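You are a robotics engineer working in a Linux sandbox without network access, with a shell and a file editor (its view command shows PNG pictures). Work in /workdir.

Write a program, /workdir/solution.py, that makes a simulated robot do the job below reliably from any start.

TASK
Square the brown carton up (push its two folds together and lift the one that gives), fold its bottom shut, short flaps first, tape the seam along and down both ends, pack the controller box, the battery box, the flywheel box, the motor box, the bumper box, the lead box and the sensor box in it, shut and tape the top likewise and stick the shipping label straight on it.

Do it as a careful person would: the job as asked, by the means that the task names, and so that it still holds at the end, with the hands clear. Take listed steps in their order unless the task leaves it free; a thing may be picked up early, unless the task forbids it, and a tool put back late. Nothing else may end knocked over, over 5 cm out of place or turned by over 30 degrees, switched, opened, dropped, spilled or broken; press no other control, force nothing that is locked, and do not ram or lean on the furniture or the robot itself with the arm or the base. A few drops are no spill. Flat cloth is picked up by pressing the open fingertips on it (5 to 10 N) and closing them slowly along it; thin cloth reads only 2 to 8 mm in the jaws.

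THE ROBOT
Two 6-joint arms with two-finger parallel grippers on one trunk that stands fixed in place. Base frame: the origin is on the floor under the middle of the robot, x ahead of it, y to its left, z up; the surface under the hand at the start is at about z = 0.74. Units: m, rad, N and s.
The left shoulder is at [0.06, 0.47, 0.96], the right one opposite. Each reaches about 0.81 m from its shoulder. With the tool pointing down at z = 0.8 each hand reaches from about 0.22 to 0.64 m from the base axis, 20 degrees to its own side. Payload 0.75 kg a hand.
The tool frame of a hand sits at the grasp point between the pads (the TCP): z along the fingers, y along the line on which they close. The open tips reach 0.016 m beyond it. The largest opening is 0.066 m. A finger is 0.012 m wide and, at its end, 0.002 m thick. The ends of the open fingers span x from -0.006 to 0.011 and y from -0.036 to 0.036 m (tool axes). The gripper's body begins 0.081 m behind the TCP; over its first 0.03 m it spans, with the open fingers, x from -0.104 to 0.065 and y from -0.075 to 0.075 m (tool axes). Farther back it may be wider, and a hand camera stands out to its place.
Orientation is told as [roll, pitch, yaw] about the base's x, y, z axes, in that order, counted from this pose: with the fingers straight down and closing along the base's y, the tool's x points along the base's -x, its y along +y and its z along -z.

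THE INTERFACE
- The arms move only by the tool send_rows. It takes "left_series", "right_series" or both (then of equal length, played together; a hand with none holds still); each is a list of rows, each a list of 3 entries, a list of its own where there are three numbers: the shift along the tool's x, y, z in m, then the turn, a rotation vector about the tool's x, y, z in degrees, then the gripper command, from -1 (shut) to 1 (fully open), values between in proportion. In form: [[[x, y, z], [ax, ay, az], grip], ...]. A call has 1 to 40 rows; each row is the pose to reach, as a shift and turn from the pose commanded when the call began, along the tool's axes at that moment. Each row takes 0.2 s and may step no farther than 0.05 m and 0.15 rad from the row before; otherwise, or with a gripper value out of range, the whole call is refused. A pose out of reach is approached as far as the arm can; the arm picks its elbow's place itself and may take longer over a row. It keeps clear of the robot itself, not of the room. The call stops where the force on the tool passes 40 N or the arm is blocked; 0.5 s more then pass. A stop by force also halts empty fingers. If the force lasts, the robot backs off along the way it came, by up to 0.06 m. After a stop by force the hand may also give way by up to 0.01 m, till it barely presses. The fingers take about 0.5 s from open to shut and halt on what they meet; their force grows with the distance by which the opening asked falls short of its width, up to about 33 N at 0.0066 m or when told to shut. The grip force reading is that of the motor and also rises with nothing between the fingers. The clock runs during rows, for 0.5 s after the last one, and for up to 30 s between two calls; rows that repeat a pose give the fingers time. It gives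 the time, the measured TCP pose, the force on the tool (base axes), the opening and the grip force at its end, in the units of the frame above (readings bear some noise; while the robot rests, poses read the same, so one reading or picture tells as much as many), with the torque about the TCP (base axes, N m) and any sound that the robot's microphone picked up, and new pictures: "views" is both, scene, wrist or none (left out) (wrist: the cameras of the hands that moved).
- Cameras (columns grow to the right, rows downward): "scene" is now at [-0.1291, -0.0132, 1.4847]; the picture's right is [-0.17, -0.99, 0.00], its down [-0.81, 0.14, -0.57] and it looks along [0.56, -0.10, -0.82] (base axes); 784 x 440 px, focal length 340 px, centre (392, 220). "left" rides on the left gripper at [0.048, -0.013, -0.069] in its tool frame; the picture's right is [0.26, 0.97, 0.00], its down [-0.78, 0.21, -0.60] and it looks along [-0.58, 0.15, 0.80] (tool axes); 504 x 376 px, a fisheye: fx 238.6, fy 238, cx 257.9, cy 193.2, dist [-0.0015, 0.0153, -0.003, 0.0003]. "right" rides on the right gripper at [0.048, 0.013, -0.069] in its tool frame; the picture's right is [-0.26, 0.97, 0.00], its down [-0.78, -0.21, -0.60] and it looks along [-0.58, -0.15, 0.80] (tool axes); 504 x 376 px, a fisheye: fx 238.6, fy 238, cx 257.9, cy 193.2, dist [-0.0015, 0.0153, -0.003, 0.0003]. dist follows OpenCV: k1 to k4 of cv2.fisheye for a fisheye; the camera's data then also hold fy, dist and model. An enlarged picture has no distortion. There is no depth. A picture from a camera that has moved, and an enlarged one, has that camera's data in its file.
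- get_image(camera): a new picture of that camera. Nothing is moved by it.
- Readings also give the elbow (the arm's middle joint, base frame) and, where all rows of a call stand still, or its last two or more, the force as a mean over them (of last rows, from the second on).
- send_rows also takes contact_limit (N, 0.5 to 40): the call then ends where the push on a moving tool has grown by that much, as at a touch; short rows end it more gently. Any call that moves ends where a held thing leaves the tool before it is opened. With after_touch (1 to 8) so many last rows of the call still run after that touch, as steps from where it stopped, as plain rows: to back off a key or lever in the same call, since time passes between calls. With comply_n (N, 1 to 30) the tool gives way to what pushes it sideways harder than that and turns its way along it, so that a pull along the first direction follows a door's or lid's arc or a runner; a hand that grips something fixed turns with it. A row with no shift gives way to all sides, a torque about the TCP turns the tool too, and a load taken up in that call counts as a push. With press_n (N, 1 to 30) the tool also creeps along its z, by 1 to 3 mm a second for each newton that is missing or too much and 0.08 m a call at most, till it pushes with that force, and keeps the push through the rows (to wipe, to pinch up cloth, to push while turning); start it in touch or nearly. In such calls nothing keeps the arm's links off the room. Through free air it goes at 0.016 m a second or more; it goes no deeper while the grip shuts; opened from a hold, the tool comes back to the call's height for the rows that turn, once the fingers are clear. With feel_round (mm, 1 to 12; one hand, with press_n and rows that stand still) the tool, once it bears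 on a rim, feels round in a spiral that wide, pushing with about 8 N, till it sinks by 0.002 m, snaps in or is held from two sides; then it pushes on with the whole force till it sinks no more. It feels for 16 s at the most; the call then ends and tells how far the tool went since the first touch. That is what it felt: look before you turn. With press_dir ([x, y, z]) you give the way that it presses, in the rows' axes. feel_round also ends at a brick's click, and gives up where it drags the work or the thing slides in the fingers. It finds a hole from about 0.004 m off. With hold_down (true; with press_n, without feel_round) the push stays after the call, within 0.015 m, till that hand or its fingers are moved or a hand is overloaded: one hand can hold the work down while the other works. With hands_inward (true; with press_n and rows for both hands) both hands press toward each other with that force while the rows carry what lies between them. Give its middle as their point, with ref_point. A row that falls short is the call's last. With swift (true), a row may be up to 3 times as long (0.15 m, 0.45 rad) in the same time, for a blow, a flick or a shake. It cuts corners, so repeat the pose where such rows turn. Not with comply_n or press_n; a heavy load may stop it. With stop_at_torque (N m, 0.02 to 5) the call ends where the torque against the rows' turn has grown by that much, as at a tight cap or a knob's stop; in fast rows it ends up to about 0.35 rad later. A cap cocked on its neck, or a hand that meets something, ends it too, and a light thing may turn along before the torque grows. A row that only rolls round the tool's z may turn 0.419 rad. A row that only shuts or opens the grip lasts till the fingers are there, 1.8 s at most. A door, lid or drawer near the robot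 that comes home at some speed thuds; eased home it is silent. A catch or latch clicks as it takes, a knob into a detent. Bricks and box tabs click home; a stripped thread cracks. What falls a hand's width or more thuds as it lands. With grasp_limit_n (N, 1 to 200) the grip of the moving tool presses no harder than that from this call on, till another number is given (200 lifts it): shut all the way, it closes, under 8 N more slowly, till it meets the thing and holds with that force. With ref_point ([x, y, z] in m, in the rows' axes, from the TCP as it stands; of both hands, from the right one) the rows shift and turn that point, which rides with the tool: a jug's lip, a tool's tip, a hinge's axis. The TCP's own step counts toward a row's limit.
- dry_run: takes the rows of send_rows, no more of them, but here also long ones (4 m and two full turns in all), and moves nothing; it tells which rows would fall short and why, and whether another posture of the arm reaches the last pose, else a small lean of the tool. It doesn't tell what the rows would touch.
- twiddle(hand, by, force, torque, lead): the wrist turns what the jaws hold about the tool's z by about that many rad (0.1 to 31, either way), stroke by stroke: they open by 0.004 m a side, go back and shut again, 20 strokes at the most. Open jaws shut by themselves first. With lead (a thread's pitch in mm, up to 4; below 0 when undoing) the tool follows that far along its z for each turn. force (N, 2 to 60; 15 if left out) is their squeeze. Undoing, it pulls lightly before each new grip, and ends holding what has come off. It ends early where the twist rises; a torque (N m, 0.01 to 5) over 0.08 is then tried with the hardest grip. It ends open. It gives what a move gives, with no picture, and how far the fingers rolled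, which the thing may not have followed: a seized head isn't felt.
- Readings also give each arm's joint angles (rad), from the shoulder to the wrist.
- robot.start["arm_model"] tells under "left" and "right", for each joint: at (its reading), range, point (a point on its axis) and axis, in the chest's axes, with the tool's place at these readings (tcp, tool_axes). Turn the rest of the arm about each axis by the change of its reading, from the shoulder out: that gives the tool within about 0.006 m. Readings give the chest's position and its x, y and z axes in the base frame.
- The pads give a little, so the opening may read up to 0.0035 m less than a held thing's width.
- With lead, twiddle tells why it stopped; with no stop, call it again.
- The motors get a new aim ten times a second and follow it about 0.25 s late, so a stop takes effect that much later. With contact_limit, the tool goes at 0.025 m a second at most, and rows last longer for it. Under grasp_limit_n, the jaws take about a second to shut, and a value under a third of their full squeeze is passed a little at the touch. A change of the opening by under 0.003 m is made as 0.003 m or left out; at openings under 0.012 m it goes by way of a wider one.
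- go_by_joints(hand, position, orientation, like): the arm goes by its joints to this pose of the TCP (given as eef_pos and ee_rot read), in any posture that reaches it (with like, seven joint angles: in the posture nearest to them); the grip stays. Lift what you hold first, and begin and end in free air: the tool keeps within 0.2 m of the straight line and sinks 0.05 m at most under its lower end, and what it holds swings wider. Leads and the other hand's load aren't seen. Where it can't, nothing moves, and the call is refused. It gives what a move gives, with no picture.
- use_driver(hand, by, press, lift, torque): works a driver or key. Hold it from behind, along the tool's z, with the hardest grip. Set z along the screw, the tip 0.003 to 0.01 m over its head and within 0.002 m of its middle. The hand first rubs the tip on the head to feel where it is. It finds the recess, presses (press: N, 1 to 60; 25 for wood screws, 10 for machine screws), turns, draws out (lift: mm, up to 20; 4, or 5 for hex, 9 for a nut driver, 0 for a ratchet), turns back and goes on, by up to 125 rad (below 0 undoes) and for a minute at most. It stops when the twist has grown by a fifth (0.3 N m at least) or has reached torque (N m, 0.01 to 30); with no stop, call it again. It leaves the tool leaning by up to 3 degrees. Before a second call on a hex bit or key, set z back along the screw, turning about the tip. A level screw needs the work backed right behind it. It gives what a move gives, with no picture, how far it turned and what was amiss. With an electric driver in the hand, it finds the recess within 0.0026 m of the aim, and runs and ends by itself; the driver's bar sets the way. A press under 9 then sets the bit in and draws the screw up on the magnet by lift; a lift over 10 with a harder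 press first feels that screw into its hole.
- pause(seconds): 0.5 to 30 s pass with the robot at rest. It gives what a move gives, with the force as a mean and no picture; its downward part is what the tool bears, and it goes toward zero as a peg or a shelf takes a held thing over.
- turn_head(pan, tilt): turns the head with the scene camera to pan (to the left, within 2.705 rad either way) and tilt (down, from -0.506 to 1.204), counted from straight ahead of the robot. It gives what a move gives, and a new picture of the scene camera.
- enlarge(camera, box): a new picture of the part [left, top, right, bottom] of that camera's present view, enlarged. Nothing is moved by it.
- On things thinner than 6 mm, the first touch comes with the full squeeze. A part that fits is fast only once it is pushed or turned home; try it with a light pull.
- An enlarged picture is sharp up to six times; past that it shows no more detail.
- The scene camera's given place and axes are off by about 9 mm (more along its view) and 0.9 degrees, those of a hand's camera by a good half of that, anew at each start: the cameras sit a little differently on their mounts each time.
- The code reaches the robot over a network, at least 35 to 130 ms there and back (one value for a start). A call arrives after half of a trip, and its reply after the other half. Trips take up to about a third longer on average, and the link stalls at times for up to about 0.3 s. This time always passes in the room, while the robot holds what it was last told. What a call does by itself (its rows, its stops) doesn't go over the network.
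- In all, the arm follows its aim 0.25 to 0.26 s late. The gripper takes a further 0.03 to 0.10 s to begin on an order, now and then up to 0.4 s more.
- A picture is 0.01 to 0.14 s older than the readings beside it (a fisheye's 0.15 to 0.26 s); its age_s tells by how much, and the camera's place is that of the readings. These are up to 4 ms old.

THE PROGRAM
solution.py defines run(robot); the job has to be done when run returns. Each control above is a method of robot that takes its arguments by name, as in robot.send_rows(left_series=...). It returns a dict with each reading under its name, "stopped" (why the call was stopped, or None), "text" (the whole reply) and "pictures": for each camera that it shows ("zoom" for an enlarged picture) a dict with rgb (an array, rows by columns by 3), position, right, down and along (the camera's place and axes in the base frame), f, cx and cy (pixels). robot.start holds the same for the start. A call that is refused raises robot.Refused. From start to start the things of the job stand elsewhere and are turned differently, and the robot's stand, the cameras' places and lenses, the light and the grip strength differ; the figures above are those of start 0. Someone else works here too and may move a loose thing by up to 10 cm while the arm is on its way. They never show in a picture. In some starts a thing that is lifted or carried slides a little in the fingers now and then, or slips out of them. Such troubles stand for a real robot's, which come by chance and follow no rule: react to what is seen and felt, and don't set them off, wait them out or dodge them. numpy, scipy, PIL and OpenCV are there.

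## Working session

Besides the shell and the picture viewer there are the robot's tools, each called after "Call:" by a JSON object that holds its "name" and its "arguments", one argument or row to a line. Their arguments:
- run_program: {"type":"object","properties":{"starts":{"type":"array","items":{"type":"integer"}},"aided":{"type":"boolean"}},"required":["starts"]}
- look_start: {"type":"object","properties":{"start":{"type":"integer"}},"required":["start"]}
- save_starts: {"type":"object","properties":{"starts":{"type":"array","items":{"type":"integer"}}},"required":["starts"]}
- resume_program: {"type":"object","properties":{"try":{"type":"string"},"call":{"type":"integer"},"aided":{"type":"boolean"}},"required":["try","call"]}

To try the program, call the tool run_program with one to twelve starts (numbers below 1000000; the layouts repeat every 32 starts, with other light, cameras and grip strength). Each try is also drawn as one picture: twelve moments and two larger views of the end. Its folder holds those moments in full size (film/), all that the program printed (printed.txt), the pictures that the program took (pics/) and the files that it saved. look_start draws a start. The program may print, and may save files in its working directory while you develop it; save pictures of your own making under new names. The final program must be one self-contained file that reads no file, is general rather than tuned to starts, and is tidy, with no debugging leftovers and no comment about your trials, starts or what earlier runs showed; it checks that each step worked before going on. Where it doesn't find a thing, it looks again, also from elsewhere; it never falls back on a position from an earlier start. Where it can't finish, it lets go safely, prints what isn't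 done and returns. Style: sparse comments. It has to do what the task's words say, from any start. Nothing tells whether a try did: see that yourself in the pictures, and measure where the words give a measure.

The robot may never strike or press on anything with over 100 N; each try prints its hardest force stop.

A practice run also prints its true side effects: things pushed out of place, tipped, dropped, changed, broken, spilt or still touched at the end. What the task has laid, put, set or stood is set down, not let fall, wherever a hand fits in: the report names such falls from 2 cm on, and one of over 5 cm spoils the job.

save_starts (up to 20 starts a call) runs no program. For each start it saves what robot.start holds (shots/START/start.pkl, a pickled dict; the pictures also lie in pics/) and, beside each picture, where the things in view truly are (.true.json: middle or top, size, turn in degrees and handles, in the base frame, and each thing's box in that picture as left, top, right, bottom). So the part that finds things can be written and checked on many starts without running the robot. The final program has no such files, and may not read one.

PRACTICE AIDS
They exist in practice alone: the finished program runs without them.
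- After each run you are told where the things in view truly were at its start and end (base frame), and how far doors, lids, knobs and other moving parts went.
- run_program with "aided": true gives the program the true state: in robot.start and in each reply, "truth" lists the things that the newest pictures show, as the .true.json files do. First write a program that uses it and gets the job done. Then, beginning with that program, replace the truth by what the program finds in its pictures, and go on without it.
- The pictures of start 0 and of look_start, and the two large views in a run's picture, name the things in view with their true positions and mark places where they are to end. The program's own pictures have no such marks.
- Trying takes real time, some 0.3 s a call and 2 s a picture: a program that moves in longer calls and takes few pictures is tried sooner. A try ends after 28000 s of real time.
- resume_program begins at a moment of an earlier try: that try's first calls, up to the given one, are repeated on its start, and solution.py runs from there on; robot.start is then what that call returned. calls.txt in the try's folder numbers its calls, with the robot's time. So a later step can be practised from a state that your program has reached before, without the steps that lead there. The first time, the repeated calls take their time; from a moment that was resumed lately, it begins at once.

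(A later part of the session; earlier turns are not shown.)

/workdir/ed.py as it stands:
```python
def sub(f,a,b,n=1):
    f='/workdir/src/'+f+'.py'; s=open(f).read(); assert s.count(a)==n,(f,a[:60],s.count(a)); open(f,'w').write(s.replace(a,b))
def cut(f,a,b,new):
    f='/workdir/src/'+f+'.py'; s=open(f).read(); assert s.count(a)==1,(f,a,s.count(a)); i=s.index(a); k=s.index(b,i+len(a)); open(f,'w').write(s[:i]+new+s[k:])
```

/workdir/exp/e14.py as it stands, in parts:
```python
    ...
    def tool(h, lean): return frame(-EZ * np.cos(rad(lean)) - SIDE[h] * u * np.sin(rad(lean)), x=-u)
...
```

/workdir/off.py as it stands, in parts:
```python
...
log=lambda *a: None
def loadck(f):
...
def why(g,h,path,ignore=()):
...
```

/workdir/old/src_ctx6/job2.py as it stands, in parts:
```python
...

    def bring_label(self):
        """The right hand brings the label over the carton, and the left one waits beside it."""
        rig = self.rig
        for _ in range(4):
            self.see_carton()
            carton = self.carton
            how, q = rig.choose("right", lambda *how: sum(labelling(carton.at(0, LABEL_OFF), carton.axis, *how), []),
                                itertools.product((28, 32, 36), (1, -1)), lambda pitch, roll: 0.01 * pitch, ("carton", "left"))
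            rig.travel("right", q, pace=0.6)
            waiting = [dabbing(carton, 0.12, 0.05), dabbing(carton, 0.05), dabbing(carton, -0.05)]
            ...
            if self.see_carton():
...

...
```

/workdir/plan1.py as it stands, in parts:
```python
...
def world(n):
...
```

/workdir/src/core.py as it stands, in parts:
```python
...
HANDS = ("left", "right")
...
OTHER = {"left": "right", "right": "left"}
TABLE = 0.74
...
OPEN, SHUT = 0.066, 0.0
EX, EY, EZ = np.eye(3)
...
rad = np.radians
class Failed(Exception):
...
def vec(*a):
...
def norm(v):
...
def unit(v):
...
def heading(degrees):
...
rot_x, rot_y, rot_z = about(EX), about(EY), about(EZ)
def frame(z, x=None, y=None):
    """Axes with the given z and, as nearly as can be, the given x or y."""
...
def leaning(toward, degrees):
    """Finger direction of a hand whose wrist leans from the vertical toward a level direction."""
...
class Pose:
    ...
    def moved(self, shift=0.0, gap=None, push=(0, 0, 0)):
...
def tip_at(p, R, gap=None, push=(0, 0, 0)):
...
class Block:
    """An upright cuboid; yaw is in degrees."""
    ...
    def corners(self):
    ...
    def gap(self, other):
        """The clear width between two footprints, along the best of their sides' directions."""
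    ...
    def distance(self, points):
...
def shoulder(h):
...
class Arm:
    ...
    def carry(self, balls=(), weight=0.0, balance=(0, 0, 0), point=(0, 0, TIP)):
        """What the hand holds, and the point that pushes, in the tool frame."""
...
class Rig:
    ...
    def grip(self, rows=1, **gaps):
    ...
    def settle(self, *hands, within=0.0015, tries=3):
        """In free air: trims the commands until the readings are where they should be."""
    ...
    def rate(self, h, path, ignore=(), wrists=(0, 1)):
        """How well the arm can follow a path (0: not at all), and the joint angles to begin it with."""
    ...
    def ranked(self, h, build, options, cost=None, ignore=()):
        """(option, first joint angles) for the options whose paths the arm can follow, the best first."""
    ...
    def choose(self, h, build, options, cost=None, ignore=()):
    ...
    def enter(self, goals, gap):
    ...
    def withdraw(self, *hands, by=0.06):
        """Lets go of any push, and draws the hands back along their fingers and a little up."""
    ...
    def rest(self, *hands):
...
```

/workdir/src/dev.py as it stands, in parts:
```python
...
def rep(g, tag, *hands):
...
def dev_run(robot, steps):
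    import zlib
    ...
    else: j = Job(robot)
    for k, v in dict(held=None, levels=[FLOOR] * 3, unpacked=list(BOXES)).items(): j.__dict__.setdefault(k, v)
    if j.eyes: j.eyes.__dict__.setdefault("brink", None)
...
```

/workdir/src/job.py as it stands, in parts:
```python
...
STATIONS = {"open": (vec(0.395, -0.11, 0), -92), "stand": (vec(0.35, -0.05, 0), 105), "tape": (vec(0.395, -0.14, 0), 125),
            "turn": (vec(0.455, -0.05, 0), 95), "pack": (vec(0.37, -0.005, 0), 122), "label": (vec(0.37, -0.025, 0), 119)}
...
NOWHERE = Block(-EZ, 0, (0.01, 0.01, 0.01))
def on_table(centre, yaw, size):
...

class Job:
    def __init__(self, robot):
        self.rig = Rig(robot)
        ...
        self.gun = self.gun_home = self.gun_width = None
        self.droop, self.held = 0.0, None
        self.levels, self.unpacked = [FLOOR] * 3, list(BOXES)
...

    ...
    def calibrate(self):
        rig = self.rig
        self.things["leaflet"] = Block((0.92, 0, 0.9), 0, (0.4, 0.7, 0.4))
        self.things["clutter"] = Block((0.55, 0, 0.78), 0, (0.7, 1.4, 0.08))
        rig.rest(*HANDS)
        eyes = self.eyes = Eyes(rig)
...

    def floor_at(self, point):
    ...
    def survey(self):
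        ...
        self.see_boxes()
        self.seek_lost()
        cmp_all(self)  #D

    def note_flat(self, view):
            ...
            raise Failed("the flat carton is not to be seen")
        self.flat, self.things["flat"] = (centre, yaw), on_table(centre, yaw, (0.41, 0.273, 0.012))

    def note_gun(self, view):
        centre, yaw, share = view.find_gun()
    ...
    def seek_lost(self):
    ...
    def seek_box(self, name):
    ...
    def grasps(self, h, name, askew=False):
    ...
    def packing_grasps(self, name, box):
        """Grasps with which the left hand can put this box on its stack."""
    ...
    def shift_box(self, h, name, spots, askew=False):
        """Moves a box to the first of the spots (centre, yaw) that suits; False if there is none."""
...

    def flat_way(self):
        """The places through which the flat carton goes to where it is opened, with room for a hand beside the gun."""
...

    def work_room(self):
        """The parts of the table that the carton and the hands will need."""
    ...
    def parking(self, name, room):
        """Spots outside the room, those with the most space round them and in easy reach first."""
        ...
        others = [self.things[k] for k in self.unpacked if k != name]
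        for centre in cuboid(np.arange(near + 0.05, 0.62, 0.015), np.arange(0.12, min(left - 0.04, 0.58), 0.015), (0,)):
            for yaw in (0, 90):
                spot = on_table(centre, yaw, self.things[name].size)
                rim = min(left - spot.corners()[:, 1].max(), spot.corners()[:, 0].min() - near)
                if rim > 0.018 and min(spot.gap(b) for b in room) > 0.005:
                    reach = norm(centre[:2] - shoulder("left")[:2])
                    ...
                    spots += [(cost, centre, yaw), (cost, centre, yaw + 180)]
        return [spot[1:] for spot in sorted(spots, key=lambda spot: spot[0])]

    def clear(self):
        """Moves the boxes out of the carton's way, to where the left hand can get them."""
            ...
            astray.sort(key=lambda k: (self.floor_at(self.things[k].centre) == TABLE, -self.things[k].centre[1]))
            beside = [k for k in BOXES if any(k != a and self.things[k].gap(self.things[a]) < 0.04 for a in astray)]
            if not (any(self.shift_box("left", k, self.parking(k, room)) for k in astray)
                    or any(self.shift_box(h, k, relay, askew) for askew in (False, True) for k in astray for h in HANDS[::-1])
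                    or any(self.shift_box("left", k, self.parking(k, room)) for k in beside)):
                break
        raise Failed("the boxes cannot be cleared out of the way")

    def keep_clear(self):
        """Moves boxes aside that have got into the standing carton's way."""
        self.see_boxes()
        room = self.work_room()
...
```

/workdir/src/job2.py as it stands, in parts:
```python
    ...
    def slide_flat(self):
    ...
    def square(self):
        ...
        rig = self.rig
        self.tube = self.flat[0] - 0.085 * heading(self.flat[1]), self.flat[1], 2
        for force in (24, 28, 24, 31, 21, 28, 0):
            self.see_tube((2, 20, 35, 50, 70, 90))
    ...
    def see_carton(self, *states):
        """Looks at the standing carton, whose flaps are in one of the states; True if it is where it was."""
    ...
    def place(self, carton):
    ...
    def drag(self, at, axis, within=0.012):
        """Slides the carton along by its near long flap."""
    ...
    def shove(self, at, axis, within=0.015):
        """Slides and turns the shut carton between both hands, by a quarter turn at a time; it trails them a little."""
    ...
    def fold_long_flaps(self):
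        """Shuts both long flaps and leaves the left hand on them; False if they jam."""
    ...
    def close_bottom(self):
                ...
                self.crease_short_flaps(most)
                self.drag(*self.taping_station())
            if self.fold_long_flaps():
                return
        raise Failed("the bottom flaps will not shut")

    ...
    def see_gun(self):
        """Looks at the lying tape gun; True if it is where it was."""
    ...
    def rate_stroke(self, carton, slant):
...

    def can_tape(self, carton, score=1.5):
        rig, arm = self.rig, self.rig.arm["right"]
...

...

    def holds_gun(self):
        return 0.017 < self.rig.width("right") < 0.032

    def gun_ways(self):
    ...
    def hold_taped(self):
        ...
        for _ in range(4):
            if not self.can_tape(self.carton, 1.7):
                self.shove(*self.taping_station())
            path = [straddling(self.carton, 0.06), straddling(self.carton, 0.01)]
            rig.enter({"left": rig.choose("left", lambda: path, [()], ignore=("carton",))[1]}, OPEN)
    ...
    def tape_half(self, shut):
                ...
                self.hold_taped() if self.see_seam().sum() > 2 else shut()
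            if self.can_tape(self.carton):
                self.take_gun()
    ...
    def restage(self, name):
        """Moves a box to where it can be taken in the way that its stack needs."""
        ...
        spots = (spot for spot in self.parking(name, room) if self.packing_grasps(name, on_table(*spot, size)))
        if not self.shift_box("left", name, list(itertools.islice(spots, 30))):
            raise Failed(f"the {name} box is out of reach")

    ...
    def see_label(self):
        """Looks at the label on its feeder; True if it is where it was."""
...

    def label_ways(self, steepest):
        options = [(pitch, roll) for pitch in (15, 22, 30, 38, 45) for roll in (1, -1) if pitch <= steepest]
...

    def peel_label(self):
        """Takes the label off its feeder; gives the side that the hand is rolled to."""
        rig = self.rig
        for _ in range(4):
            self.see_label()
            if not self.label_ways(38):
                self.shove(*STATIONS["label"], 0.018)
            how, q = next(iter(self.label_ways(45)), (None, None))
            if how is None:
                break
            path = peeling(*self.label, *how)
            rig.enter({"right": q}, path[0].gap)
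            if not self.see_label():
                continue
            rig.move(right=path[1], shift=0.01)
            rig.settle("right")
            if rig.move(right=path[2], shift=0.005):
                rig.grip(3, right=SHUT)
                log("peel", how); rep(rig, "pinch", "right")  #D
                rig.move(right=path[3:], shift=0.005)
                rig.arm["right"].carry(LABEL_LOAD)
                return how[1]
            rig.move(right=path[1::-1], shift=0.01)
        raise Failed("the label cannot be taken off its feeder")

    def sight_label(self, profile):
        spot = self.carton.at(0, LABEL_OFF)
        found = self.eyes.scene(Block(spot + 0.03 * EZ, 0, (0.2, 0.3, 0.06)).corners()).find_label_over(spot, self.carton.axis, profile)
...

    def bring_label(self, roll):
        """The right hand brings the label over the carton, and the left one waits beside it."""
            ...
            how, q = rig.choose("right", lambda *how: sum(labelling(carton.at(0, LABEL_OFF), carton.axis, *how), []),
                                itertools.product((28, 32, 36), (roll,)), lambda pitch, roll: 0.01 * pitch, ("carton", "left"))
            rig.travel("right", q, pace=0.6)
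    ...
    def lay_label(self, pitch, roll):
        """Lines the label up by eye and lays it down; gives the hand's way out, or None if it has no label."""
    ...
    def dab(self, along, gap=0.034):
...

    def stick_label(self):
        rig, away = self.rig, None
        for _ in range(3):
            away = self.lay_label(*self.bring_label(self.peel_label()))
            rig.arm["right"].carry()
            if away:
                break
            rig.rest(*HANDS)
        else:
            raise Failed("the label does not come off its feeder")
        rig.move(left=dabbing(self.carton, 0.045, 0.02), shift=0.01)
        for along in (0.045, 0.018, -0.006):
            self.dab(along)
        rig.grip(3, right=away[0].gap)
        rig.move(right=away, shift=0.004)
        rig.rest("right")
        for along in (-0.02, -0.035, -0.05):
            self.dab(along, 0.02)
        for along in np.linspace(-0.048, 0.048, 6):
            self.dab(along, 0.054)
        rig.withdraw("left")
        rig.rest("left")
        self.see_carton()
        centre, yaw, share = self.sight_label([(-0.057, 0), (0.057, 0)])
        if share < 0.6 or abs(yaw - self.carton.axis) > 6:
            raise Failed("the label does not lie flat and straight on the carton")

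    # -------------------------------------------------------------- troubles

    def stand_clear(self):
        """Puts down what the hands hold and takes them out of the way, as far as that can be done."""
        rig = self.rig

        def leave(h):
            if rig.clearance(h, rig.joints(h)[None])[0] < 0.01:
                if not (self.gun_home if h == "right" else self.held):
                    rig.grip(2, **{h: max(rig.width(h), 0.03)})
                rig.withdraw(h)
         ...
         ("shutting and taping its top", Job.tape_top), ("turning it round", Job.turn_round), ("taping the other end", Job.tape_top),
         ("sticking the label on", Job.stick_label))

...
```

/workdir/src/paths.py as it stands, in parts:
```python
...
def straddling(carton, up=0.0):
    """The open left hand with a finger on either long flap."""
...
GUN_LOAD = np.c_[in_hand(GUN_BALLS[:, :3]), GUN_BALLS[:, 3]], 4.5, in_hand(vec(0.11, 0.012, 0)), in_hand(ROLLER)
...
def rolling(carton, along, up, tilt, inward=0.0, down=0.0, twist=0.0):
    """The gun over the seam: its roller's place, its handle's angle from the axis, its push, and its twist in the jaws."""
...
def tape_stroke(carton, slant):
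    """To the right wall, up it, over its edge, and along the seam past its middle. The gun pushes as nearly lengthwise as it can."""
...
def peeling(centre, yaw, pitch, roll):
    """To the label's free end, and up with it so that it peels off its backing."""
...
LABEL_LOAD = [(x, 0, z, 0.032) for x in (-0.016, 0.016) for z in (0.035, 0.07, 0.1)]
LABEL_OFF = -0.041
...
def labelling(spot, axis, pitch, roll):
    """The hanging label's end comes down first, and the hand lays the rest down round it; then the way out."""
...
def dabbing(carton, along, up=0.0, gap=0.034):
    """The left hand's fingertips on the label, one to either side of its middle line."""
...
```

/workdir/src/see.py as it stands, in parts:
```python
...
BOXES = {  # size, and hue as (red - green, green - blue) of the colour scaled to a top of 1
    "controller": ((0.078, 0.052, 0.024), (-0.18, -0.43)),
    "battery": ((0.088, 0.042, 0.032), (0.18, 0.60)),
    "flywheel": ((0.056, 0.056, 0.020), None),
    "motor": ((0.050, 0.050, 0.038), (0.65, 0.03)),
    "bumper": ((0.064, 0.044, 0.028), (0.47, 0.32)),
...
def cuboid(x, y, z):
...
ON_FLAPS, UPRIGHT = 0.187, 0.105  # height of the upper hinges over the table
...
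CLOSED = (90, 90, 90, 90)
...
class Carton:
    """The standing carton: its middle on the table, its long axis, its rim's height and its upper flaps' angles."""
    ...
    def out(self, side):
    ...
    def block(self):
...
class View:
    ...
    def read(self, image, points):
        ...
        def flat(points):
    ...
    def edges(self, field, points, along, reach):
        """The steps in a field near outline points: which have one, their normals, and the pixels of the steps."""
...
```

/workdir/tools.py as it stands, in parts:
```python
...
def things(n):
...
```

```bash
cd /workdir; cat > /tmp/e.py <<'E'
from ed import *
sub('job','''class Job:
''','''def raking(h, box, shift, lean, flip):
    """The fingertips press on a box's top and draw it along."""
    toward = unit((shoulder(h) - box.centre) * (1, 1, 0))
    on = tip_at(vec(*box.centre[:2], box.top + 0.004), frame(leaning(toward, lean), x=flip * toward), 0.012)
    return [on.moved(0.05 * EZ + 0.03 * toward), on.moved(0.012 * EZ), on.moved(push=-7 * EZ), on.moved(shift, push=-7 * EZ),
            on.moved(shift + 0.004 * EZ), on.moved(shift + 0.05 * EZ)]


class Job:
''')
sub('job','''    def flat_way(self):''','''    def rim(self, spot):
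        """How far a box lies within the table's near and left edges."""
        return min(spot.corners()[:, 0].min() - self.edges[0], self.edges[1] - spot.corners()[:, 1].max())

    def rake(self, h, name):
        """Draws a box that cannot be grasped nearer, or away from its neighbours; False if there is no room for that."""
        rig, box = self.rig, self.things[name]
        others = [b for k, b in self.things.items() if k not in (name, "leaflet") and b is not NOWHERE]

        def room(shift):
            spot = Block(box.centre + shift, box.yaw, box.size)
            return min(0.035, self.rim(spot) - 0.01, *(spot.gap(b) for b in others))

        def gain(shift):
            reach = np.maximum(norm((box.centre + [0 * shift, shift] - shoulder(h))[:, :2]), 0.58)
            return 1.5 * (reach[0] - reach[1]) + room(shift) - room(0) - 0.1 * norm(shift)

        shifts = [length * heading(angle) for length in (0.015, 0.03, 0.05, 0.07) for angle in range(0, 360, 15)]
        shifts = [s for s in shifts if gain(s) > 0.012 and min(room(k * s) for k in (0.25, 0.5, 0.75, 1)) > min(room(0), 0.006)]
        for shift in sorted(shifts, key=gain, reverse=True)[:8] if self.floor_at(box.centre) == TABLE else ():
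            ways = rig.ranked(h, lambda *how: raking(h, box, shift, *how), itertools.product((15, 25, 35, 43, 50), (1, -1)),
                              lambda lean, flip: 0.003 * lean, (name, "leaflet", OTHER[h]))
            if ways:
                path = raking(h, box, shift, *ways[0][0])
                log("rake", name, h, shift.round(3), ways[0][0])  #D
                rig.rest(OTHER[h])
                rig.enter({h: ways[0][1]}, path[0].gap)
                rig.move(**{h: path[1]}, shift=0.012)
                rig.settle(h)
                rig.move(**{h: path[2:]}, shift=0.005)
                self.seek_box(name)
                return True
        return False

    def flat_way(self):''')
sub('job','''                rim = min(left - spot.corners()[:, 1].max(), spot.corners()[:, 0].min() - near)
''','''                rim = self.rim(spot)
''')
sub('job','''            if not (any(self.shift_box("left", k, self.parking(k, room)) for k in astray)
                    or any(self.shift_box(h, k, relay, askew) for askew in (False, True) for k in astray for h in HANDS[::-1])
                    or any(self.shift_box("left", k, self.parking(k, room)) for k in beside)):
                break
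''','''            if not (any(self.shift_box("left", k, self.parking(k, room)) for k in astray)
                    or any(self.shift_box(h, k, relay, askew) for askew in (False, True) for k in astray for h in HANDS[::-1])
                    or any(self.rake(h, k) for k in astray for h in HANDS)
                    or any(self.shift_box("left", k, self.parking(k, room)) for k in beside)):
                if slid or any(self.things[k].gap(on_table(*place, (0.42, 0.28, 0))) < 0 for k in astray for place in self.flat_way()):
                    break
                slid = True
                self.slide_flat()
''')
sub('job','''        self.seek_lost()
        for _ in range(30):
''','''        slid = False
        self.seek_lost()
        for _ in range(30):
''')
sub('job2','''        rig = self.rig
        for _ in range(5):
            centre, yaw, _ = self.tube
            self.flat =''','''        rig = self.rig
        for _ in range(5):
            centre, yaw, _ = self.tube
            self.flat =''')
sub('job2','''        self.tube = self.flat[0] - 0.085 * heading(self.flat[1]), self.flat[1], 2
        for force''','''        for force''')
sub('job','''        self.flat, self.things["flat"] = (centre, yaw), on_table(centre, yaw, (0.41, 0.273, 0.012))
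''','''        self.flat, self.things["flat"] = (centre, yaw), on_table(centre, yaw, (0.41, 0.273, 0.012))
        self.tube = centre - 0.085 * heading(yaw), yaw, 2
''')
sub('job2','''        if not self.shift_box("left", name, list(itertools.islice(spots, 30))):
''','''        spots = list(itertools.islice(spots, 30))
        if not (self.shift_box("left", name, spots) or self.rake("left", name) or self.shift_box("left", name, spots, True)):
''')
E
python3 /tmp/e.py; sed -n '/^class Block/,/^def /p' src/core.py | head -50
cat > rl.py <<'E'
# random layouts: offline planning of clear and pack grasps
exec(open('/workdir/off.py').read())
import sys, multiprocessing
def layout(seed):
    rng=np.random.default_rng(seed); j=world(seed%16); g=j.rig
    j.things['leaflet']=Block((0.92,0,0.9),0,(0.4,0.7,0.4))
    if seed>=16:
        for k in BOXES: j.things[k]=NOWHERE
        for k in rng.permutation(list(BOXES)):
            for _ in range(9999):
                b=on_table(vec(rng.uniform(j.edges[0]+.05,j.edges[0]+.43),rng.uniform(-.25,j.edges[1]-.13),0),rng.uniform(0,360),BOXES[k][0])
                if min(norm((b.centre-shoulder(h))[:2]) for h in HANDS)<.705 and all(b.gap(o)>(.012 if q in('flat','feeder','roll','handle') else .022) for q,o in j.things.items() if o is not NOWHERE and q not in('deck','mast','leaflet')): break
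            j.things[str(k)]=b
    for k in BOXES: b=j.things[k]; j.things[k]=Block(b.centre+(.008,0,0),b.yaw,b.size)
    return j
def test(seed):
    j=layout(seed); g=j.rig; out=[]; t0=time.time(); st={}
    def take(h,name,how,q): out.append(f'{name[:3]}{h[0]}'); st['n']=name; return True
    j.take=take; j.put=lambda spot: j.things.__setitem__(st['n'],spot)
    g.enter=g.settle=lambda *a,**k: None
    def move(shift=0,**p):
        p=next(iter(p.values()))
        if isinstance(p,list): st['s']=p[1].p-p[0].p
    g.move=move
    def seek(name): b=j.things[name]; j.things[name]=Block(b.centre+st['s'],b.yaw,b.size); out.append(f'RAKE{name[:3]}{(st["s"][:2]*1000).round()}')
    j.seek_box=seek
    def slide(): j.flat=j.flat_way()[-1]; j.things['flat']=on_table(*j.flat,(.41,.273,.012)); out.append('SLIDE')
    j.slide_flat=slide
    try:
        j.clear(); j.place(Carton(*STATIONS['pack'],UPRIGHT)); out.append('|')
        while j.unpacked:
            k=j.unpacked[0]
            for _ in range(7):
                if j.packing_grasps(k,j.things[k]): break
                j.restage(k)
            else: raise Failed('loop '+k)
            del j.things[j.unpacked.pop(0)]
    except Failed as e: out.append(f'FAIL {e} '+' '.join(f'{k[:3]}{j.things[k].centre[:2].round(2)}{round(j.things[k].yaw)}' for k in j.unpacked))
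    return f"{seed} {' '.join(out)} {time.time()-t0:.0f}s"
if __name__=='__main__':
    seeds=eval(sys.argv[1])
    with multiprocessing.Pool(8) as p:
        for r in p.imap(test,seeds): print(r,flush=True)
E
nproc; OMP_NUM_THREADS=1 timeout 560 python3 rl.py 'range(16)'
```

```text
class Block:
    """An upright cuboid; yaw is in degrees."""

    def __init__(self, centre, yaw, size):
        self.centre, self.yaw, self.size = np.array(centre, float), yaw, np.array(size, float)
        self.R = rot_z(rad(yaw))

    @property
    def top(self):
        return self.centre[2] + self.size[2] / 2

    def corners(self):
        return self.centre + (CORNERS * self.size / 2) @ self.R.T

    def gap(self, other):
        """The clear width between two footprints, along the best of their sides' directions."""
        axes = np.hstack([self.R[:, :2], other.R[:, :2]])
        spans = sum(b.size[:2] / 2 @ np.abs(b.R[:, :2].T @ axes) for b in (self, other))
        return (np.abs((self.centre - other.centre) @ axes) - spans).max()

    def distance(self, points):
        d = np.abs((points - self.centre) @ self.R) - self.size / 2
        return norm(np.maximum(d, 0)) + np.minimum(d.max(-1), 0)


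# ------------------------------------------------------------------ kinematics

def shoulder(h):
2
0 motl flyr flyl lear leal | buml senl 11s
1 buml leal conl motl flyr flyl | senl 12s
2 senl conl motl leal | conl 10s
3 motl senl conl | 8s
4 senl motl batl leal flyr flyl buml buml | 20s
5 motl conl lear leal | flyl 11s
6 motl | buml 4s
7 senl flyl flyl SLIDE FAIL the boxes cannot be cleared out of the way con[0.54 0.41]75 bat[0.33 0.34]-110 fly[0.46 0.51]180 mot[0.44 0.34]-42 bum[0.58 0.21]19 lea[ 0.67 -0.14]-175 sen[0.37 0.53]0 15s
8 batl motl leal conr conr conr conr conr conr conr conr conr conr conr conr conr conr conr conr conr conr conr conr conr conr conr conr conr conr conr FAIL the boxes cannot be cleared out of the way con[0.37 0.  ]0 bat[0.33 0.35]0 fly[0.45 0.29]127 mot[0.31 0.26]0 bum[0.58 0.18]-94 lea[0.54 0.36]0 sen[0.63 0.28]21 51s
9 buml leal | 6s
10 conl senl motl lear leal | buml 10s
11 batl conl conl lear leal | conl batl flyl 12s
12 conl lear leal | conl senl 9s
13 leal leal | flyl buml 8s
14 conl motl leal flyl | 7s
15 conl conl lear leal | conl flyl 8s
```

```bash
cd /workdir; cat > /tmp/a.py <<'E'
exec(open('/workdir/rl.py').read().split("if __name__")[0])
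j=layout(7); g=j.rig
j.flat=j.flat_way()[-1]; j.things['flat']=on_table(*j.flat,(.41,.273,.012)); print(j.flat)
box=j.things['lead']; print({k:round(box.gap(b),3) for k,b in j.things.items() if k not in BOXES})
for lean in (25,35,43,50):
  for flip in (1,-1): print(lean,flip,why(g,'right',raking('right',box,vec(-.05,0,0),lean,flip),('lead','leaflet')))
j=layout(8); g=j.rig
for k,(x,y,a) in dict(controller=(.37,0,0),battery=(.33,.35,0),motor=(.31,.26,0),lead=(.54,.36,0)).items(): j.things[k]=Block((x,y,j.things[k].centre[2]+.011*(k=='controller')),a,j.things[k].size)
room=j.work_room(); P=j.parking('controller',room); print(len(P),len(j.grasps('left','controller')))
im=np.full((300,520,3),255,np.uint8)
def poly(b,c,th=1): P=b.corners()[[0,2,6,4]]; cv2.polylines(im,[np.int32(np.c_[(.55-P[:,1])*500,(.78-P[:,0])*500])],True,c,th)
for b in room: poly(b,(200,150,80))
for k,b in j.things.items(): poly(b,(0,0,255),2)
poly(Block((j.edges[0]+.3,j.edges[1]-.64,0),0,(.6,1.28,0)),(0,150,0)); cv2.imwrite('/tmp/o.png',im)
E
python3 /tmp/a.py 2>&1 | grep -v Warn
```

```text
(array([ 0.395, -0.065,  0.74 ]), -92)
{'deck': np.float64(0.439), 'mast': np.float64(0.719), 'flat': np.float64(0.1), 'handle': np.float64(0.192), 'roll': np.float64(0.113), 'feeder': np.float64(0.008), 'leaflet': np.float64(0.017)}
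25 1 m0.02(j1@3/9) el0.53 w0.72@5 c-12@3 | m-0.11(j3@5/9) el0.53 w0.72@5 c-12@3
25 -1 m-0.09(j5@0/9) el0.53 w0.72@5 c-12@3 | m-0.11(j3@5/9) el0.53 w0.72@5 c-12@3
35 1 m0.19(j1@3/9) el0.94 w0.40@5 c-6@3 | m-0.16(j3@5/9) el0.94 w0.40@5 c-6@3
35 -1 m-0.09(j5@0/9) el0.94 w0.40@5 c-9@3 | m-0.16(j3@5/9) el0.94 w0.40@5 c-9@3
43 1 m0.25(j1@3/9) el1.12 w0.15@5 c-5@2 | m-0.31(j3@5/9) el1.12 w0.15@5 c-5@2
43 -1 m-0.09(j5@0/9) el1.12 w0.15@5 c-6@2 | m-0.31(j3@5/9) el1.12 w0.15@5 c-6@2
50 1 m0.26(j1@3/9) el1.24 w0.02@4 c-3@3 | m-0.09(j3@1/9) el1.24 w0.02@4 c-3@3
50 -1 m-0.09(j5@1/9) el1.24 w0.02@4 c-5@3 | m-0.09(j3@1/9) el1.24 w0.02@4 c-5@3
976 12
```

View /tmp/o.png

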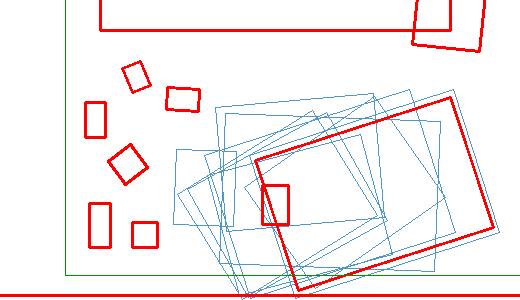

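```bash
cd /workdir; cat > /tmp/e.py <<'E'
from ed import *
sub('job','''def raking(h, box, shift, lean, flip):
    """The fingertips press on a box's top and draw it along."""
    toward = unit((shoulder(h) - box.centre) * (1, 1, 0))
    on = tip_at(vec(*box.centre[:2], box.top + 0.004), frame(leaning(toward, lean), x=flip * toward), 0.012)
''','''def raking(h, box, shift, lean, skew):
    """The fingertips press on a box's top and draw it along."""
    toward = rot_z(rad(skew)) @ unit((shoulder(h) - box.centre) * (1, 1, 0))
    on = tip_at(vec(*box.centre[:2], box.top + 0.004), frame(leaning(toward, lean), x=toward), 0.008)
''')
sub('job','''itertools.product((15, 25, 35, 43, 50), (1, -1)),
                              lambda lean, flip: 0.003 * lean,''','''itertools.product((15, 25, 35, 43, 50), (0, -20, 20, -35, 35)),
                              lambda lean, skew: 0.003 * (lean + abs(skew)),''')
cut('job','        for centre in cuboid(np.arange(near + 0.05','        return [spot[1:]','''        for centre in cuboid(np.arange(near + 0.05, 0.68, 0.015), np.arange(0.06, min(left - 0.04, 0.58), 0.015), (0,)):
            reach = norm(centre[:2] - shoulder("left")[:2])
            for yaw in (0, 90) if reach < 0.58 else (0, -25) if reach < 0.67 else ():
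                spot = on_table(centre, yaw, self.things[name].size)
                if self.rim(spot) > 0.018 and min(spot.gap(b) for b in room) > 0.005:
                    cost = (0.4 * max(reach - 0.42, 0) - 0.1 * centre[1] - min(self.rim(spot), 0.045)
                            - min([0.04, *(spot.gap(b) for b in others)]) + 0.01 * (yaw > 0))
                    spots += [(cost, centre, yaw), (cost, centre, yaw + 180)]
''')
sub('job','''            beside = [k''','''            remote = [k for k in astray if not self.grasps("left", k)]
            beside = [k''')
sub('job','''for askew in (False, True) for k in astray for h in HANDS[::-1])
                    or any(self.rake(h, k) for k in astray for h in HANDS)''','''for askew in (False, True) for k in remote for h in HANDS[::-1])
                    or any(self.rake(h, k) for k in remote for h in HANDS)''')
E
python3 /tmp/e.py; sed -i 's/Pool(8)/Pool(2)/' rl.py; OMP_NUM_THREADS=1 timeout 570 python3 rl.py '[7,8]+list(range(16,76))' > /tmp/rl.txt; grep -c . /tmp/rl.txt; grep -E "FAIL|RAKE|SLIDE|^[78] " /tmp/rl.txt | cut -c1-330
```

```text
62
7 senl flyl flyl RAKElea[-15.   0.] lear leal | 4s
8 batl motl leal conr conl | 3s
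21 batl leal flyr flyl RAKEcon[-18. -68.] conr conl | batl 4s
22 RAKEcon[-70.   0.] conl conl | 2s
26 leal batr batl flyr flyl bumr buml RAKEcon[-61.  35.] conl conl | 6s
27 flyl RAKEcon[-18. -68.] conr conl | 3s
28 senr senl motr motl conl conl RAKEbat[-18.  68.] batl | 6s
31 conl RAKElea[-68.  18.] leal leal | conl senl 3s
39 motl buml batl batl RAKElea[-68.  18.] leal leal | 5s
42 leal senl batl motr motl RAKEcon[-61.  35.] | conl 5s
44 batr batl RAKElea[-61. -35.] leal leal RAKEmot[-70.   0.] motr motl | 6s
45 conl batr batl RAKEfly[-50.   0.] | conl flyl senl 4s
47 flyl buml buml RAKElea[-35.  61.] leal leal | batl senl 5s
49 motl leal batl RAKEcon[-49.  49.] conl conl | 3s
50 batl conr conl bumr buml RAKElea[-49.  49.] leal leal | batl 6s
55 batl conl conl RAKElea[-29.  -8.] leal leal | conl 4s
71 senl RAKEcon[-35.  61.] conl conl | motl 3s
73 motr motl RAKEbum[-70.   0.] bumr buml | batl 5s
```

```bash
cd /workdir; (OMP_NUM_THREADS=1 nohup python3 rl.py 'range(76,400)' > /tmp/rl.txt 2>&1 &) ; sed -n '/^def straddling/,/^$/p;/^def dabbing/,/^$/p;/^def labelling/,/^$/p;/^def peeling/,/^$/p' src/paths.py; cat > /tmp/a.py <<'E'
exec(open('/workdir/off.py').read())
j=loadck('runs/108_start6/tape_top2.ck'); g=j.rig; c=j.carton; print(c.centre,c.axis)
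print(why(g,'left',[dabbing(c, 0.12, 0.05), dabbing(c, 0.05), dabbing(c, -0.05)],('carton',)))
j=loadck('runs/108_start2/turn_round2.ck'); g=j.rig; c=j.carton; print(c.centre,c.axis,j.gun,j.label)
for at,ax in (((.395,-.14),125),((.391,-.145),128),((.391,-.145),125),((.395,-.14),128),((.395,-.14),122),((.405,-.14),125),((.395,-.13),125),((.385,-.14),125),((.395,-.15),125)):
    c=Carton(at,ax,UPRIGHT,CLOSED); j.things['carton']=c.block(); a=g.rate("left", [straddling(c)], ("carton", "right"))[0]
    g.arm['right'].carry(*GUN_LOAD); b=[round(j.rate_stroke(c,s)[0],2) for s in (16,22,28,36,44)]
    w=why(g,'right',[rolling(c, *place) for part in tape_stroke(c, 28) for place in part],("carton", "handle", "roll", "table")); g.arm['right'].carry()
    print(at,ax,round(a,2),b,len(j.gun_ways()),w.split('|')[1])
E
python3 /tmp/a.py 2>&1 | grep -v Warn; grep -n "CK turn_round2" -A22 runs/108_start2/log.txt | cut -c1-130
```

```text
def straddling(carton, up=0.0):
    """The open left hand with a finger on either long flap."""
    return tip_at(carton.at(0.07, 0, 0.007 + up), leant(carton.out(-15), 45), OPEN)

def peeling(centre, yaw, pitch, roll):
    """To the label's free end, and up with it so that it peels off its backing."""
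    ahead = heading(yaw + 90)
    return [pinching(centre + (0.075 + up) * EZ + (on - 0.045) * ahead, ahead, pitch, roll, gap) for on, up, gap in (
        (-0.05, 0.04, 0.03), (-0.03, 0.008, 0.03), (0, 0.005, 0.03), (0.008, 0.035, SHUT), (0.018, 0.075, SHUT), (0, 0.13, SHUT))]

def labelling(spot, axis, pitch, roll):
    """The hanging label's end comes down first, and the hand lays the rest down round it; then the way out."""
    ahead, droop = heading(axis), pitch + 13
    way = [label_profile(pitch, *k)[2] for k in ((droop, 0.05), (droop, 0.016), (droop, 0), (droop - 14, 0), (13, 0), (0, -0.001))]
    poses = [pinching(spot + along * ahead + up * EZ, ahead, pitch, roll) for along, up in way + [(-0.04, 0.013), (-0.085, 0.013), (-0.12, 0.07)]]
    return poses[:6], [pose.moved(gap=0.012) for pose in poses[6:]]

def dabbing(carton, along, up=0.0, gap=0.034):
    """The left hand's fingertips on the label, one to either side of its middle line."""
    return tip_at(carton.at(along, LABEL_OFF, 0.008 + up), leant(carton.out(-10), 45), gap)
[ 0.421 -0.148  0.74 ] 127.25147635660576
m-9.00(j1@7/8) el0.71 w0.31@0 c125@6 | m-9.00(j1@7/8) el0.71 w0.25@0 c125@6
[ 0.391 -0.145  0.74 ] 128.44645147866007 (array([ 0.36 , -0.466,  0.74 ]), np.float64(16.734852824747065)) (array([ 0.682, -0.371,  0.74 ]), np.float64(-57.47975775817454))
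(0.395, -0.14) 125 1.8 [np.float64(1.76), np.float64(1.76), np.float64(1.76), np.float64(1.76), np.float64(1.77)] 4  m0.40(j1@3/30) el1.48 w0.42@22 c6@2
(0.391, -0.145) 128 1.78 [0.0, 0.0, 0.0, 0.0, 0.0] 4  m0.35(j1@3/30) el1.37 w0.49@22 c-3@2
(0.391, -0.145) 125 1.79 [np.float64(1.84), np.float64(1.84), np.float64(1.84), np.float64(1.84), np.float64(1.84)] 4  m0.40(j1@3/30) el1.49 w0.42@22 c13@2
(0.395, -0.14) 128 1.77 [0.0, 0.0, 0.0, 0.0, 0.0] 4  m0.34(j1@3/30) el1.35 w0.48@22 c-10@2
(0.395, -0.14) 122 1.82 [np.float64(1.84), np.float64(1.84), np.float64(1.84), np.float64(1.84), np.float64(1.84)] 4  m0.45(j1@3/30) el1.59 w0.35@22 c22@3
(0.405, -0.14) 125 1.81 [0.0, 0.0, 0.0, 0.0, 0.0] 4  m0.37(j1@3/30) el1.42 w0.43@22 c-2@2
(0.395, -0.13) 125 1.79 [np.float64(1.64), np.float64(1.64), np.float64(1.64), np.float64(1.65), np.float64(1.66)] 4  m0.40(j1@3/30) el1.49 w0.39@22 c1@2
(0.385, -0.14) 125 1.78 [np.float64(1.87), np.float64(1.87), np.float64(1.87), np.float64(1.87), np.float64(1.87)] 4  m0.42(j1@3/30) el1.53 w0.40@22 c15@2
(0.395, -0.15) 125 1.8 [np.float64(1.83), np.float64(1.83), np.float64(1.83), np.float64(1.83), np.float64(1.84)] 4  m0.39(j1@3/30) el1.46 w0.44@22 c12@2
478:CK turn_round2 #1058 t=2014
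479-   carton [ 0.391 -0.145] 128 (90, 90, 90, 90) share 0.85 err [0. 6.] 0 tilt None bb90 bt90 bw88 fb90 ft90 lb90 lt90 lw92 rb90
480-seam [0.01 0.01 0.01 0.04 0.5  0.48 0.48 0.47 0.48 0.45 0.44 0.43]
481-   gun share 1.00 (array([10.,  6.]), 1)
482-station [ 0.395 -0.14   0.74 ] 125.0
483-   carton [ 0.391 -0.145] 128 (90, 90, 90, 90) share 0.85 err [0. 6.] 0 tilt None bb90 bt90 bw88 fb90 ft90 lb90 lt90 lw92 rb90
484-   carton [ 0.392 -0.143] 127 (90, 90, 90, 90) share 0.83 err [1. 8.] -1 tilt None bb90 bt90 bw88 fb90 ft90 lb90 lt90 lw92 rb9
485-   carton [ 0.391 -0.145] 128 (90, 90, 90, 90) share 0.84 err [0. 6.] 0 tilt None bb90 bt90 bw88 fb90 ft90 lb90 lt90 lw92 rb90
486-seam [0.01 0.01 0.01 0.04 0.51 0.48 0.48 0.47 0.47 0.46 0.44 0.44]
487-   carton [ 0.391 -0.145] 128 (90, 90, 90, 90) share 0.85 err [0. 6.] 0 tilt None bb90 bt90 bw88 fb90 ft90 lb90 lt90 lw92 rb90
488-seam [0.01 0.02 0.01 0.04 0.5  0.48 0.48 0.47 0.47 0.45 0.44 0.44]
489-   gun share 1.00 (array([11.,  4.]), 3)
490-station [ 0.395 -0.14   0.74 ] 125.0
491-   carton [ 0.391 -0.145] 128 (90, 90, 90, 90) share 0.84 err [0. 6.] 0 tilt None bb90 bt90 bw88 fb90 ft90 lb90 lt90 lw92 rb90
492-   carton [ 0.392 -0.143] 127 (90, 90, 90, 90) share 0.84 err [1. 8.] -1 tilt None bb90 bt90 bw88 fb90 ft90 lb90 lt90 lw92 rb9
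493-   carton [ 0.391 -0.145] 128 (90, 90, 90, 90) share 0.84 err [0. 6.] 0 tilt None bb90 bt90 bw88 fb90 ft90 lb90 lt90 lw92 rb90
494-seam [0.01 0.01 0.01 0.05 0.51 0.48 0.48 0.47 0.47 0.45 0.44 0.44]
495-   carton [ 0.391 -0.145] 128 (90, 90, 90, 90) share 0.85 err [0. 6.] 0 tilt None bb90 bt90 bw88 fb90 ft90 lb90 lt90 lw92 rb90
496-seam [0.01 0.02 0.01 0.04 0.5  0.48 0.49 0.47 0.48 0.45 0.44 0.44]
497-   gun share 1.00 (array([11.,  3.]), 3)
498-station [ 0.395 -0.14   0.74 ] 125.0
499-   carton [ 0.391 -0.145] 128 (90, 90, 90, 90) share 0.84 err [0. 6.] 0 tilt None bb90 bt90 bw88 fb90 ft90 lb90 lt90 lw92 rb90
500-   carton [ 0.392 -0.143] 127 (90, 90, 90, 90) share 0.83 err [1. 8.] -1 tilt None bb90 bt90 bw88 fb90 ft90 lb90 lt90 lw92 rb9
```

```bash
cd /workdir; sed -n '/    def carry/,/^$/p' src/core.py; sed -n '/^def cornering/,/^$/p' src/paths.py; cat > /tmp/e.py <<'E'
from ed import *
cut('job2','    def can_tape(self','    def holds_gun(self','''    def can_tape(self, centre, axis, score=1.5):
        rig, arm, carton = self.rig, self.rig.arm["right"], Carton(centre, axis, self.carton.rim, CLOSED)
        self.things["carton"] = carton.block()
        arm.carry(*GUN_LOAD)
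        can = self.rate_stroke(carton, 28)[0] > score and rig.rate("left", [straddling(carton)], ("carton", "right"))[0] > score
        arm.carry()
        can = can and bool(self.gun_ways())
        self.place(self.carton)
        return can

    def taping_station(self):
        """The place nearest to the usual one where the carton can be taped, with the gun and the feeder where they are."""
        self.see_gun()
        (at, axis), offs = STATIONS["tape"], cuboid(range(-2, 5), range(-2, 7), range(-2, 3))
        at = vec(max(self.edges[0] + 0.115, at[0]), at[1], TABLE + 0.02)
        tools = [self.things[k] for k in ("handle", "roll", "feeder") if k in self.things]
        places = [(at + 0.013 * off * (1, 1, 0), axis + 3 * off[2]) for off in sorted(offs, key=norm)]
        for play in (1, 0.5, 0):
            for centre, turned in places:
                if (min(tool.distance(centre) for tool in tools) > 0.17 and self.can_tape(centre, turned, 1.75)
                        and all(self.can_tape(centre + play * 0.01 * way, turned + play * 3 * turn)
                                for way, turn in ((EX, 1), (-EX, -1), (EY, 1), (-EY, -1)))):
                    log("station", centre, turned, play)  #D
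                    return centre, turned
        raise Failed("there is no room for taping the carton")

    def bring_to_tape(self):
        """Moves the carton till the arms can tape it."""
        for within in (0.012, 0.008, 0.006):
            if not self.can_tape(self.carton.centre, self.carton.axis, 1.65):
                (self.drag if self.carton.angles[1] < 30 else self.shove)(*self.taping_station(), within)

''')
sub('job2','''                self.drag(*self.taping_station())
            if self.fold_long_flaps():
''','''                self.drag(*self.taping_station())
            self.bring_to_tape()
            if self.fold_long_flaps():
''')
sub('job2','''                self.drag(*self.taping_station())
            if self.fold_long_flaps() if''','''                self.drag(*self.taping_station())
            self.bring_to_tape()
            if self.fold_long_flaps() if''')
sub('job2','''            if not self.can_tape(self.carton, 1.7):
                self.shove(*self.taping_station())
''','''            self.bring_to_tape()
''')
sub('job2','if self.can_tape(self.carton):','if self.can_tape(self.carton.centre, self.carton.axis):')
cut('job2','    def label_ways(self','    def sight_label(self','''    def peel_label(self):
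        """Takes the label off its feeder, and notes the side that the hand is rolled to."""
        rig = self.rig
        for _ in range(4):
            self.shove(*STATIONS["label"], 0.018)
            self.see_label()
            how, q = rig.choose("right", lambda *how: peeling(*self.label, *how), itertools.product((15, 22, 30, 38, 45), (1, -1)),
                                lambda pitch, roll: 0.007 * pitch, ("feeder", "leaflet"))
            path = peeling(*self.label, *how)
            rig.enter({"right": q}, path[0].gap)
            if not self.see_label():
                rig.rest("right")
                continue
            rig.move(right=path[1], shift=0.01)
            rig.settle("right")
            if rig.move(right=path[2], shift=0.005):
                rig.grip(3, right=SHUT)
                log("peel", how); rep(rig, "pinch", "right")  #D
                rig.move(right=path[3:], shift=0.005)
                rig.arm["right"].carry(LABEL_LOAD)
                self.label_roll = how[1]
                return
            rig.move(right=path[1::-1], shift=0.01)
            rig.rest("right")
        raise Failed("the label cannot be taken off its feeder")

''')
sub('job2','def bring_label(self, roll):','def bring_label(self):')
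sub('job2','itertools.product((28, 32, 36), (roll,))','itertools.product((28, 32, 36), (self.label_roll,))')
cut('job2','    def stick_label(self):','    # -------------------------------------------------------------- troubles','''    def stick_label(self):
        rig = self.rig
        for _ in range(3):
            if self.label_roll is None:
                self.peel_label()
            away, self.label_roll = self.lay_label(*self.bring_label()), None
            rig.arm["right"].carry()
            if away:
                rig.move(left=dabbing(self.carton, 0.045, 0.02), shift=0.01)
                for along in (0.045, 0.018, -0.006):
                    self.dab(along)
                rig.grip(3, right=away[0].gap)
                rig.move(right=away, shift=0.004)
                rig.rest("right")
                for along in (-0.02, -0.035, -0.05):
                    self.dab(along, 0.02)
                rig.withdraw("left")
                return
            rig.rest(*HANDS)
        raise Failed("the label does not come off its feeder")

    def press_label(self):
        rig = self.rig
        waiting = [dabbing(self.carton, -0.048, 0.04, 0.054), dabbing(self.carton, 0.048, 0.04, 0.054)]
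        rig.enter({"left": rig.choose("left", lambda: waiting, [()], ignore=("carton",))[1]}, waiting[0].gap)
        for along in np.linspace(-0.048, 0.048, 6):
            self.dab(along, 0.054)
        rig.withdraw("left")
        rig.rest("left")
        self.see_carton()
        centre, yaw, share = self.sight_label([(-0.057, 0), (0.057, 0)])
        if share < 0.55 or abs(yaw - self.carton.axis) > 6:
            raise Failed("the label does not lie flat and straight on the carton")

''')
sub('job2','''                if not (self.gun_home if h == "right" else self.held):
''','''                if not len(rig.arm[h].load):
''')
sub('job2','''("sticking the label on", Job.stick_label))''','''("sticking the label on", Job.stick_label), ("pressing it down", Job.press_label))''')
sub('job','''self.droop, self.held = 0.0, None''','''self.droop, self.held, self.label_roll = 0.0, None, None''')
sub('dev','dict(held=None,','dict(label_roll=None, held=None,')
E
python3 /tmp/e.py; echo "$(cat ALL) press_label" > ALL; cat ALL;  cat > /tmp/a.py <<'E'
exec(open('/workdir/off.py').read())
for n in range(16):
    j=world(n); g=j.rig; j.things['leaflet']=Block((0.92,0,0.9),0,(0.4,0.7,0.4))
    for k in BOXES: j.things[k]=NOWHERE
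    j.see_gun=lambda:1; j.place(Carton(*STATIONS['tape'],UPRIGHT)); t0=time.time(); L=[]; log=lambda *a: L.append(a)
    try: j.taping_station()
    except Failed as e: L.append(e)
    t0=time.time()-t0; out=[]
    for d,t in ((0*EX,0),(.015*EX,4),(-.015*EY,4),(-.015*EX,-4),(.015*EY,-4)):
        c=Carton(STATIONS['label'][0]+d,STATIONS['label'][1]+t,UPRIGHT,CLOSED); j.place(c); g.arm['right'].carry()
        w=g.ranked("right", lambda *how: peeling(*j.label, *how), itertools.product((15, 22, 30, 38, 45), (1, -1)), lambda pitch, roll: 0.007 * pitch, ("feeder", "leaflet"))
        g.arm['right'].carry(LABEL_LOAD)
        a=w and g.ranked("right", lambda *how: sum(labelling(c.at(0, LABEL_OFF), c.axis, *how), []), itertools.product((28, 32, 36), (w[0][0][1],)), None, ("carton", "left"))
        b=g.rate('left',[dabbing(c, 0.12, 0.05), dabbing(c, 0.05), dabbing(c, -0.05)],('carton','right'))[0]
        out.append(f"{w and w[0][0]} {len(a)} {b:.1f}")
    print(n,L[-1][1][:2].round(3),L[-1][2:],f"{t0:.0f}s",' | '.join(out))
E
python3 /tmp/a.py 2>&1 | grep -v Warn | sed 's/np.float64//g'
```

```text
    def carry(self, balls=(), weight=0.0, balance=(0, 0, 0), point=(0, 0, TIP)):
        """What the hand holds, and the point that pushes, in the tool frame."""
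        self.load, self.weight = np.reshape(balls, (-1, 4)), weight
        self.balance, self.point = np.array(balance, float), np.array(point, float)

def cornering(h, carton, centre, axis, corner, lean, flip):
    """Open fingers to either side of an upright edge, which they take along; the other hand has the opposite edge."""
    z = leaning(unit((shoulder(h) - carton.centre) * (1, 1, 0)), lean)

calibrate survey clear square stand_up tape_bottom1 turn_round1 tape_bottom2 lay_down turn_upright pack tape_top1 turn_round2 tape_top2 stick_label press_label
0 [ 0.382 -0.14 ] ((125.0), 1) 0s (15, 1) 3 1.8 | (15, 1) 3 1.8 | (15, 1) 3 1.8 | (15, 1) 3 1.9 | (15, 1) 3 1.9
1 [ 0.382 -0.14 ] ((122.0), 1) 0s (15, -1) 3 1.8 | (15, -1) 3 1.8 | (15, -1) 3 1.8 | (15, -1) 3 1.9 | (15, -1) 3 1.9
2 [ 0.382 -0.14 ] ((122.0), 1) 0s (38, -1) 3 1.8 | (38, -1) 3 1.8 | (38, -1) 3 1.8 | (38, -1) 3 1.9 | (38, -1) 3 1.9
3 [ 0.395 -0.14 ] ((125.0), 1) 0s (38, -1) 3 1.8 | (38, -1) 3 1.8 | (38, -1) 3 1.8 | (38, -1) 3 1.9 | (38, -1) 3 1.9
4 [ 0.395 -0.14 ] ((125.0), 1) 0s (15, -1) 3 1.8 | (15, -1) 3 1.8 | (15, -1) 3 1.8 | (15, -1) 3 1.9 | (15, -1) 3 1.9
5 [ 0.382 -0.14 ] ((119.0), 1) 0s (38, 1) 3 1.8 | (38, 1) 3 1.8 | (38, 1) 3 1.8 | (38, 1) 3 1.9 | (38, 1) 3 1.9
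6 [ 0.405 -0.14 ] ((125.0), 1) 0s (15, -1) 3 1.8 | (15, -1) 3 1.8 | (15, -1) 3 1.8 | (15, -1) 3 1.9 | (15, -1) 3 1.9
7 [ 0.405 -0.127] ((125.0), 1) 0s (15, -1) 3 1.8 | (15, -1) 3 1.8 | (15, -1) 3 1.8 | (15, -1) 3 1.9 | (15, -1) 3 1.9
8 [ 0.395 -0.14 ] ((125.0), 1) 0s (15, 1) 3 1.8 | (15, 1) 3 1.8 | (15, 1) 3 1.8 | (15, 1) 3 1.9 | (15, 1) 3 1.9
9 [ 0.395 -0.14 ] ((125.0), 1) 0s (15, 1) 3 1.8 | (15, 1) 3 1.8 | (15, 1) 3 1.8 | (15, 1) 3 1.9 | (15, 1) 3 1.9
10 [ 0.395 -0.14 ] ((125.0), 1) 0s (15, 1) 3 1.8 | (15, 1) 3 1.8 | (15, 1) 3 1.8 | (15, 1) 3 1.9 | (15, 1) 3 1.9
11 [ 0.395 -0.14 ] ((122.0), 1) 0s (15, -1) 3 1.8 | (15, -1) 3 1.8 | (15, -1) 3 1.8 | (15, -1) 3 1.9 | (15, -1) 3 1.9
12 [ 0.395 -0.14 ] ((125.0), 1) 0s (15, -1) 3 1.8 | (15, 1) 3 1.8 | (15, 1) 3 1.8 | (15, -1) 3 1.9 | (15, -1) 3 1.9
13 [ 0.405 -0.14 ] ((125.0), 1) 0s (22, -1) 3 1.8 | (22, -1) 3 1.8 | (22, -1) 3 1.8 | (22, -1) 3 1.9 | (22, -1) 3 1.9
14 [ 0.395 -0.14 ] ((125.0), 1) 0s (15, 1) 3 1.8 | (15, 1) 3 1.8 | (15, 1) 3 1.8 | (15, 1) 3 1.9 | (15, 1) 3 1.9
15 [ 0.395 -0.14 ] ((122.0), 1) 0s (15, -1) 3 1.8 | (15, -1) 3 1.8 | (15, -1) 3 1.8 | (15, -1) 3 1.9 | (15, -1) 3 1.9
```

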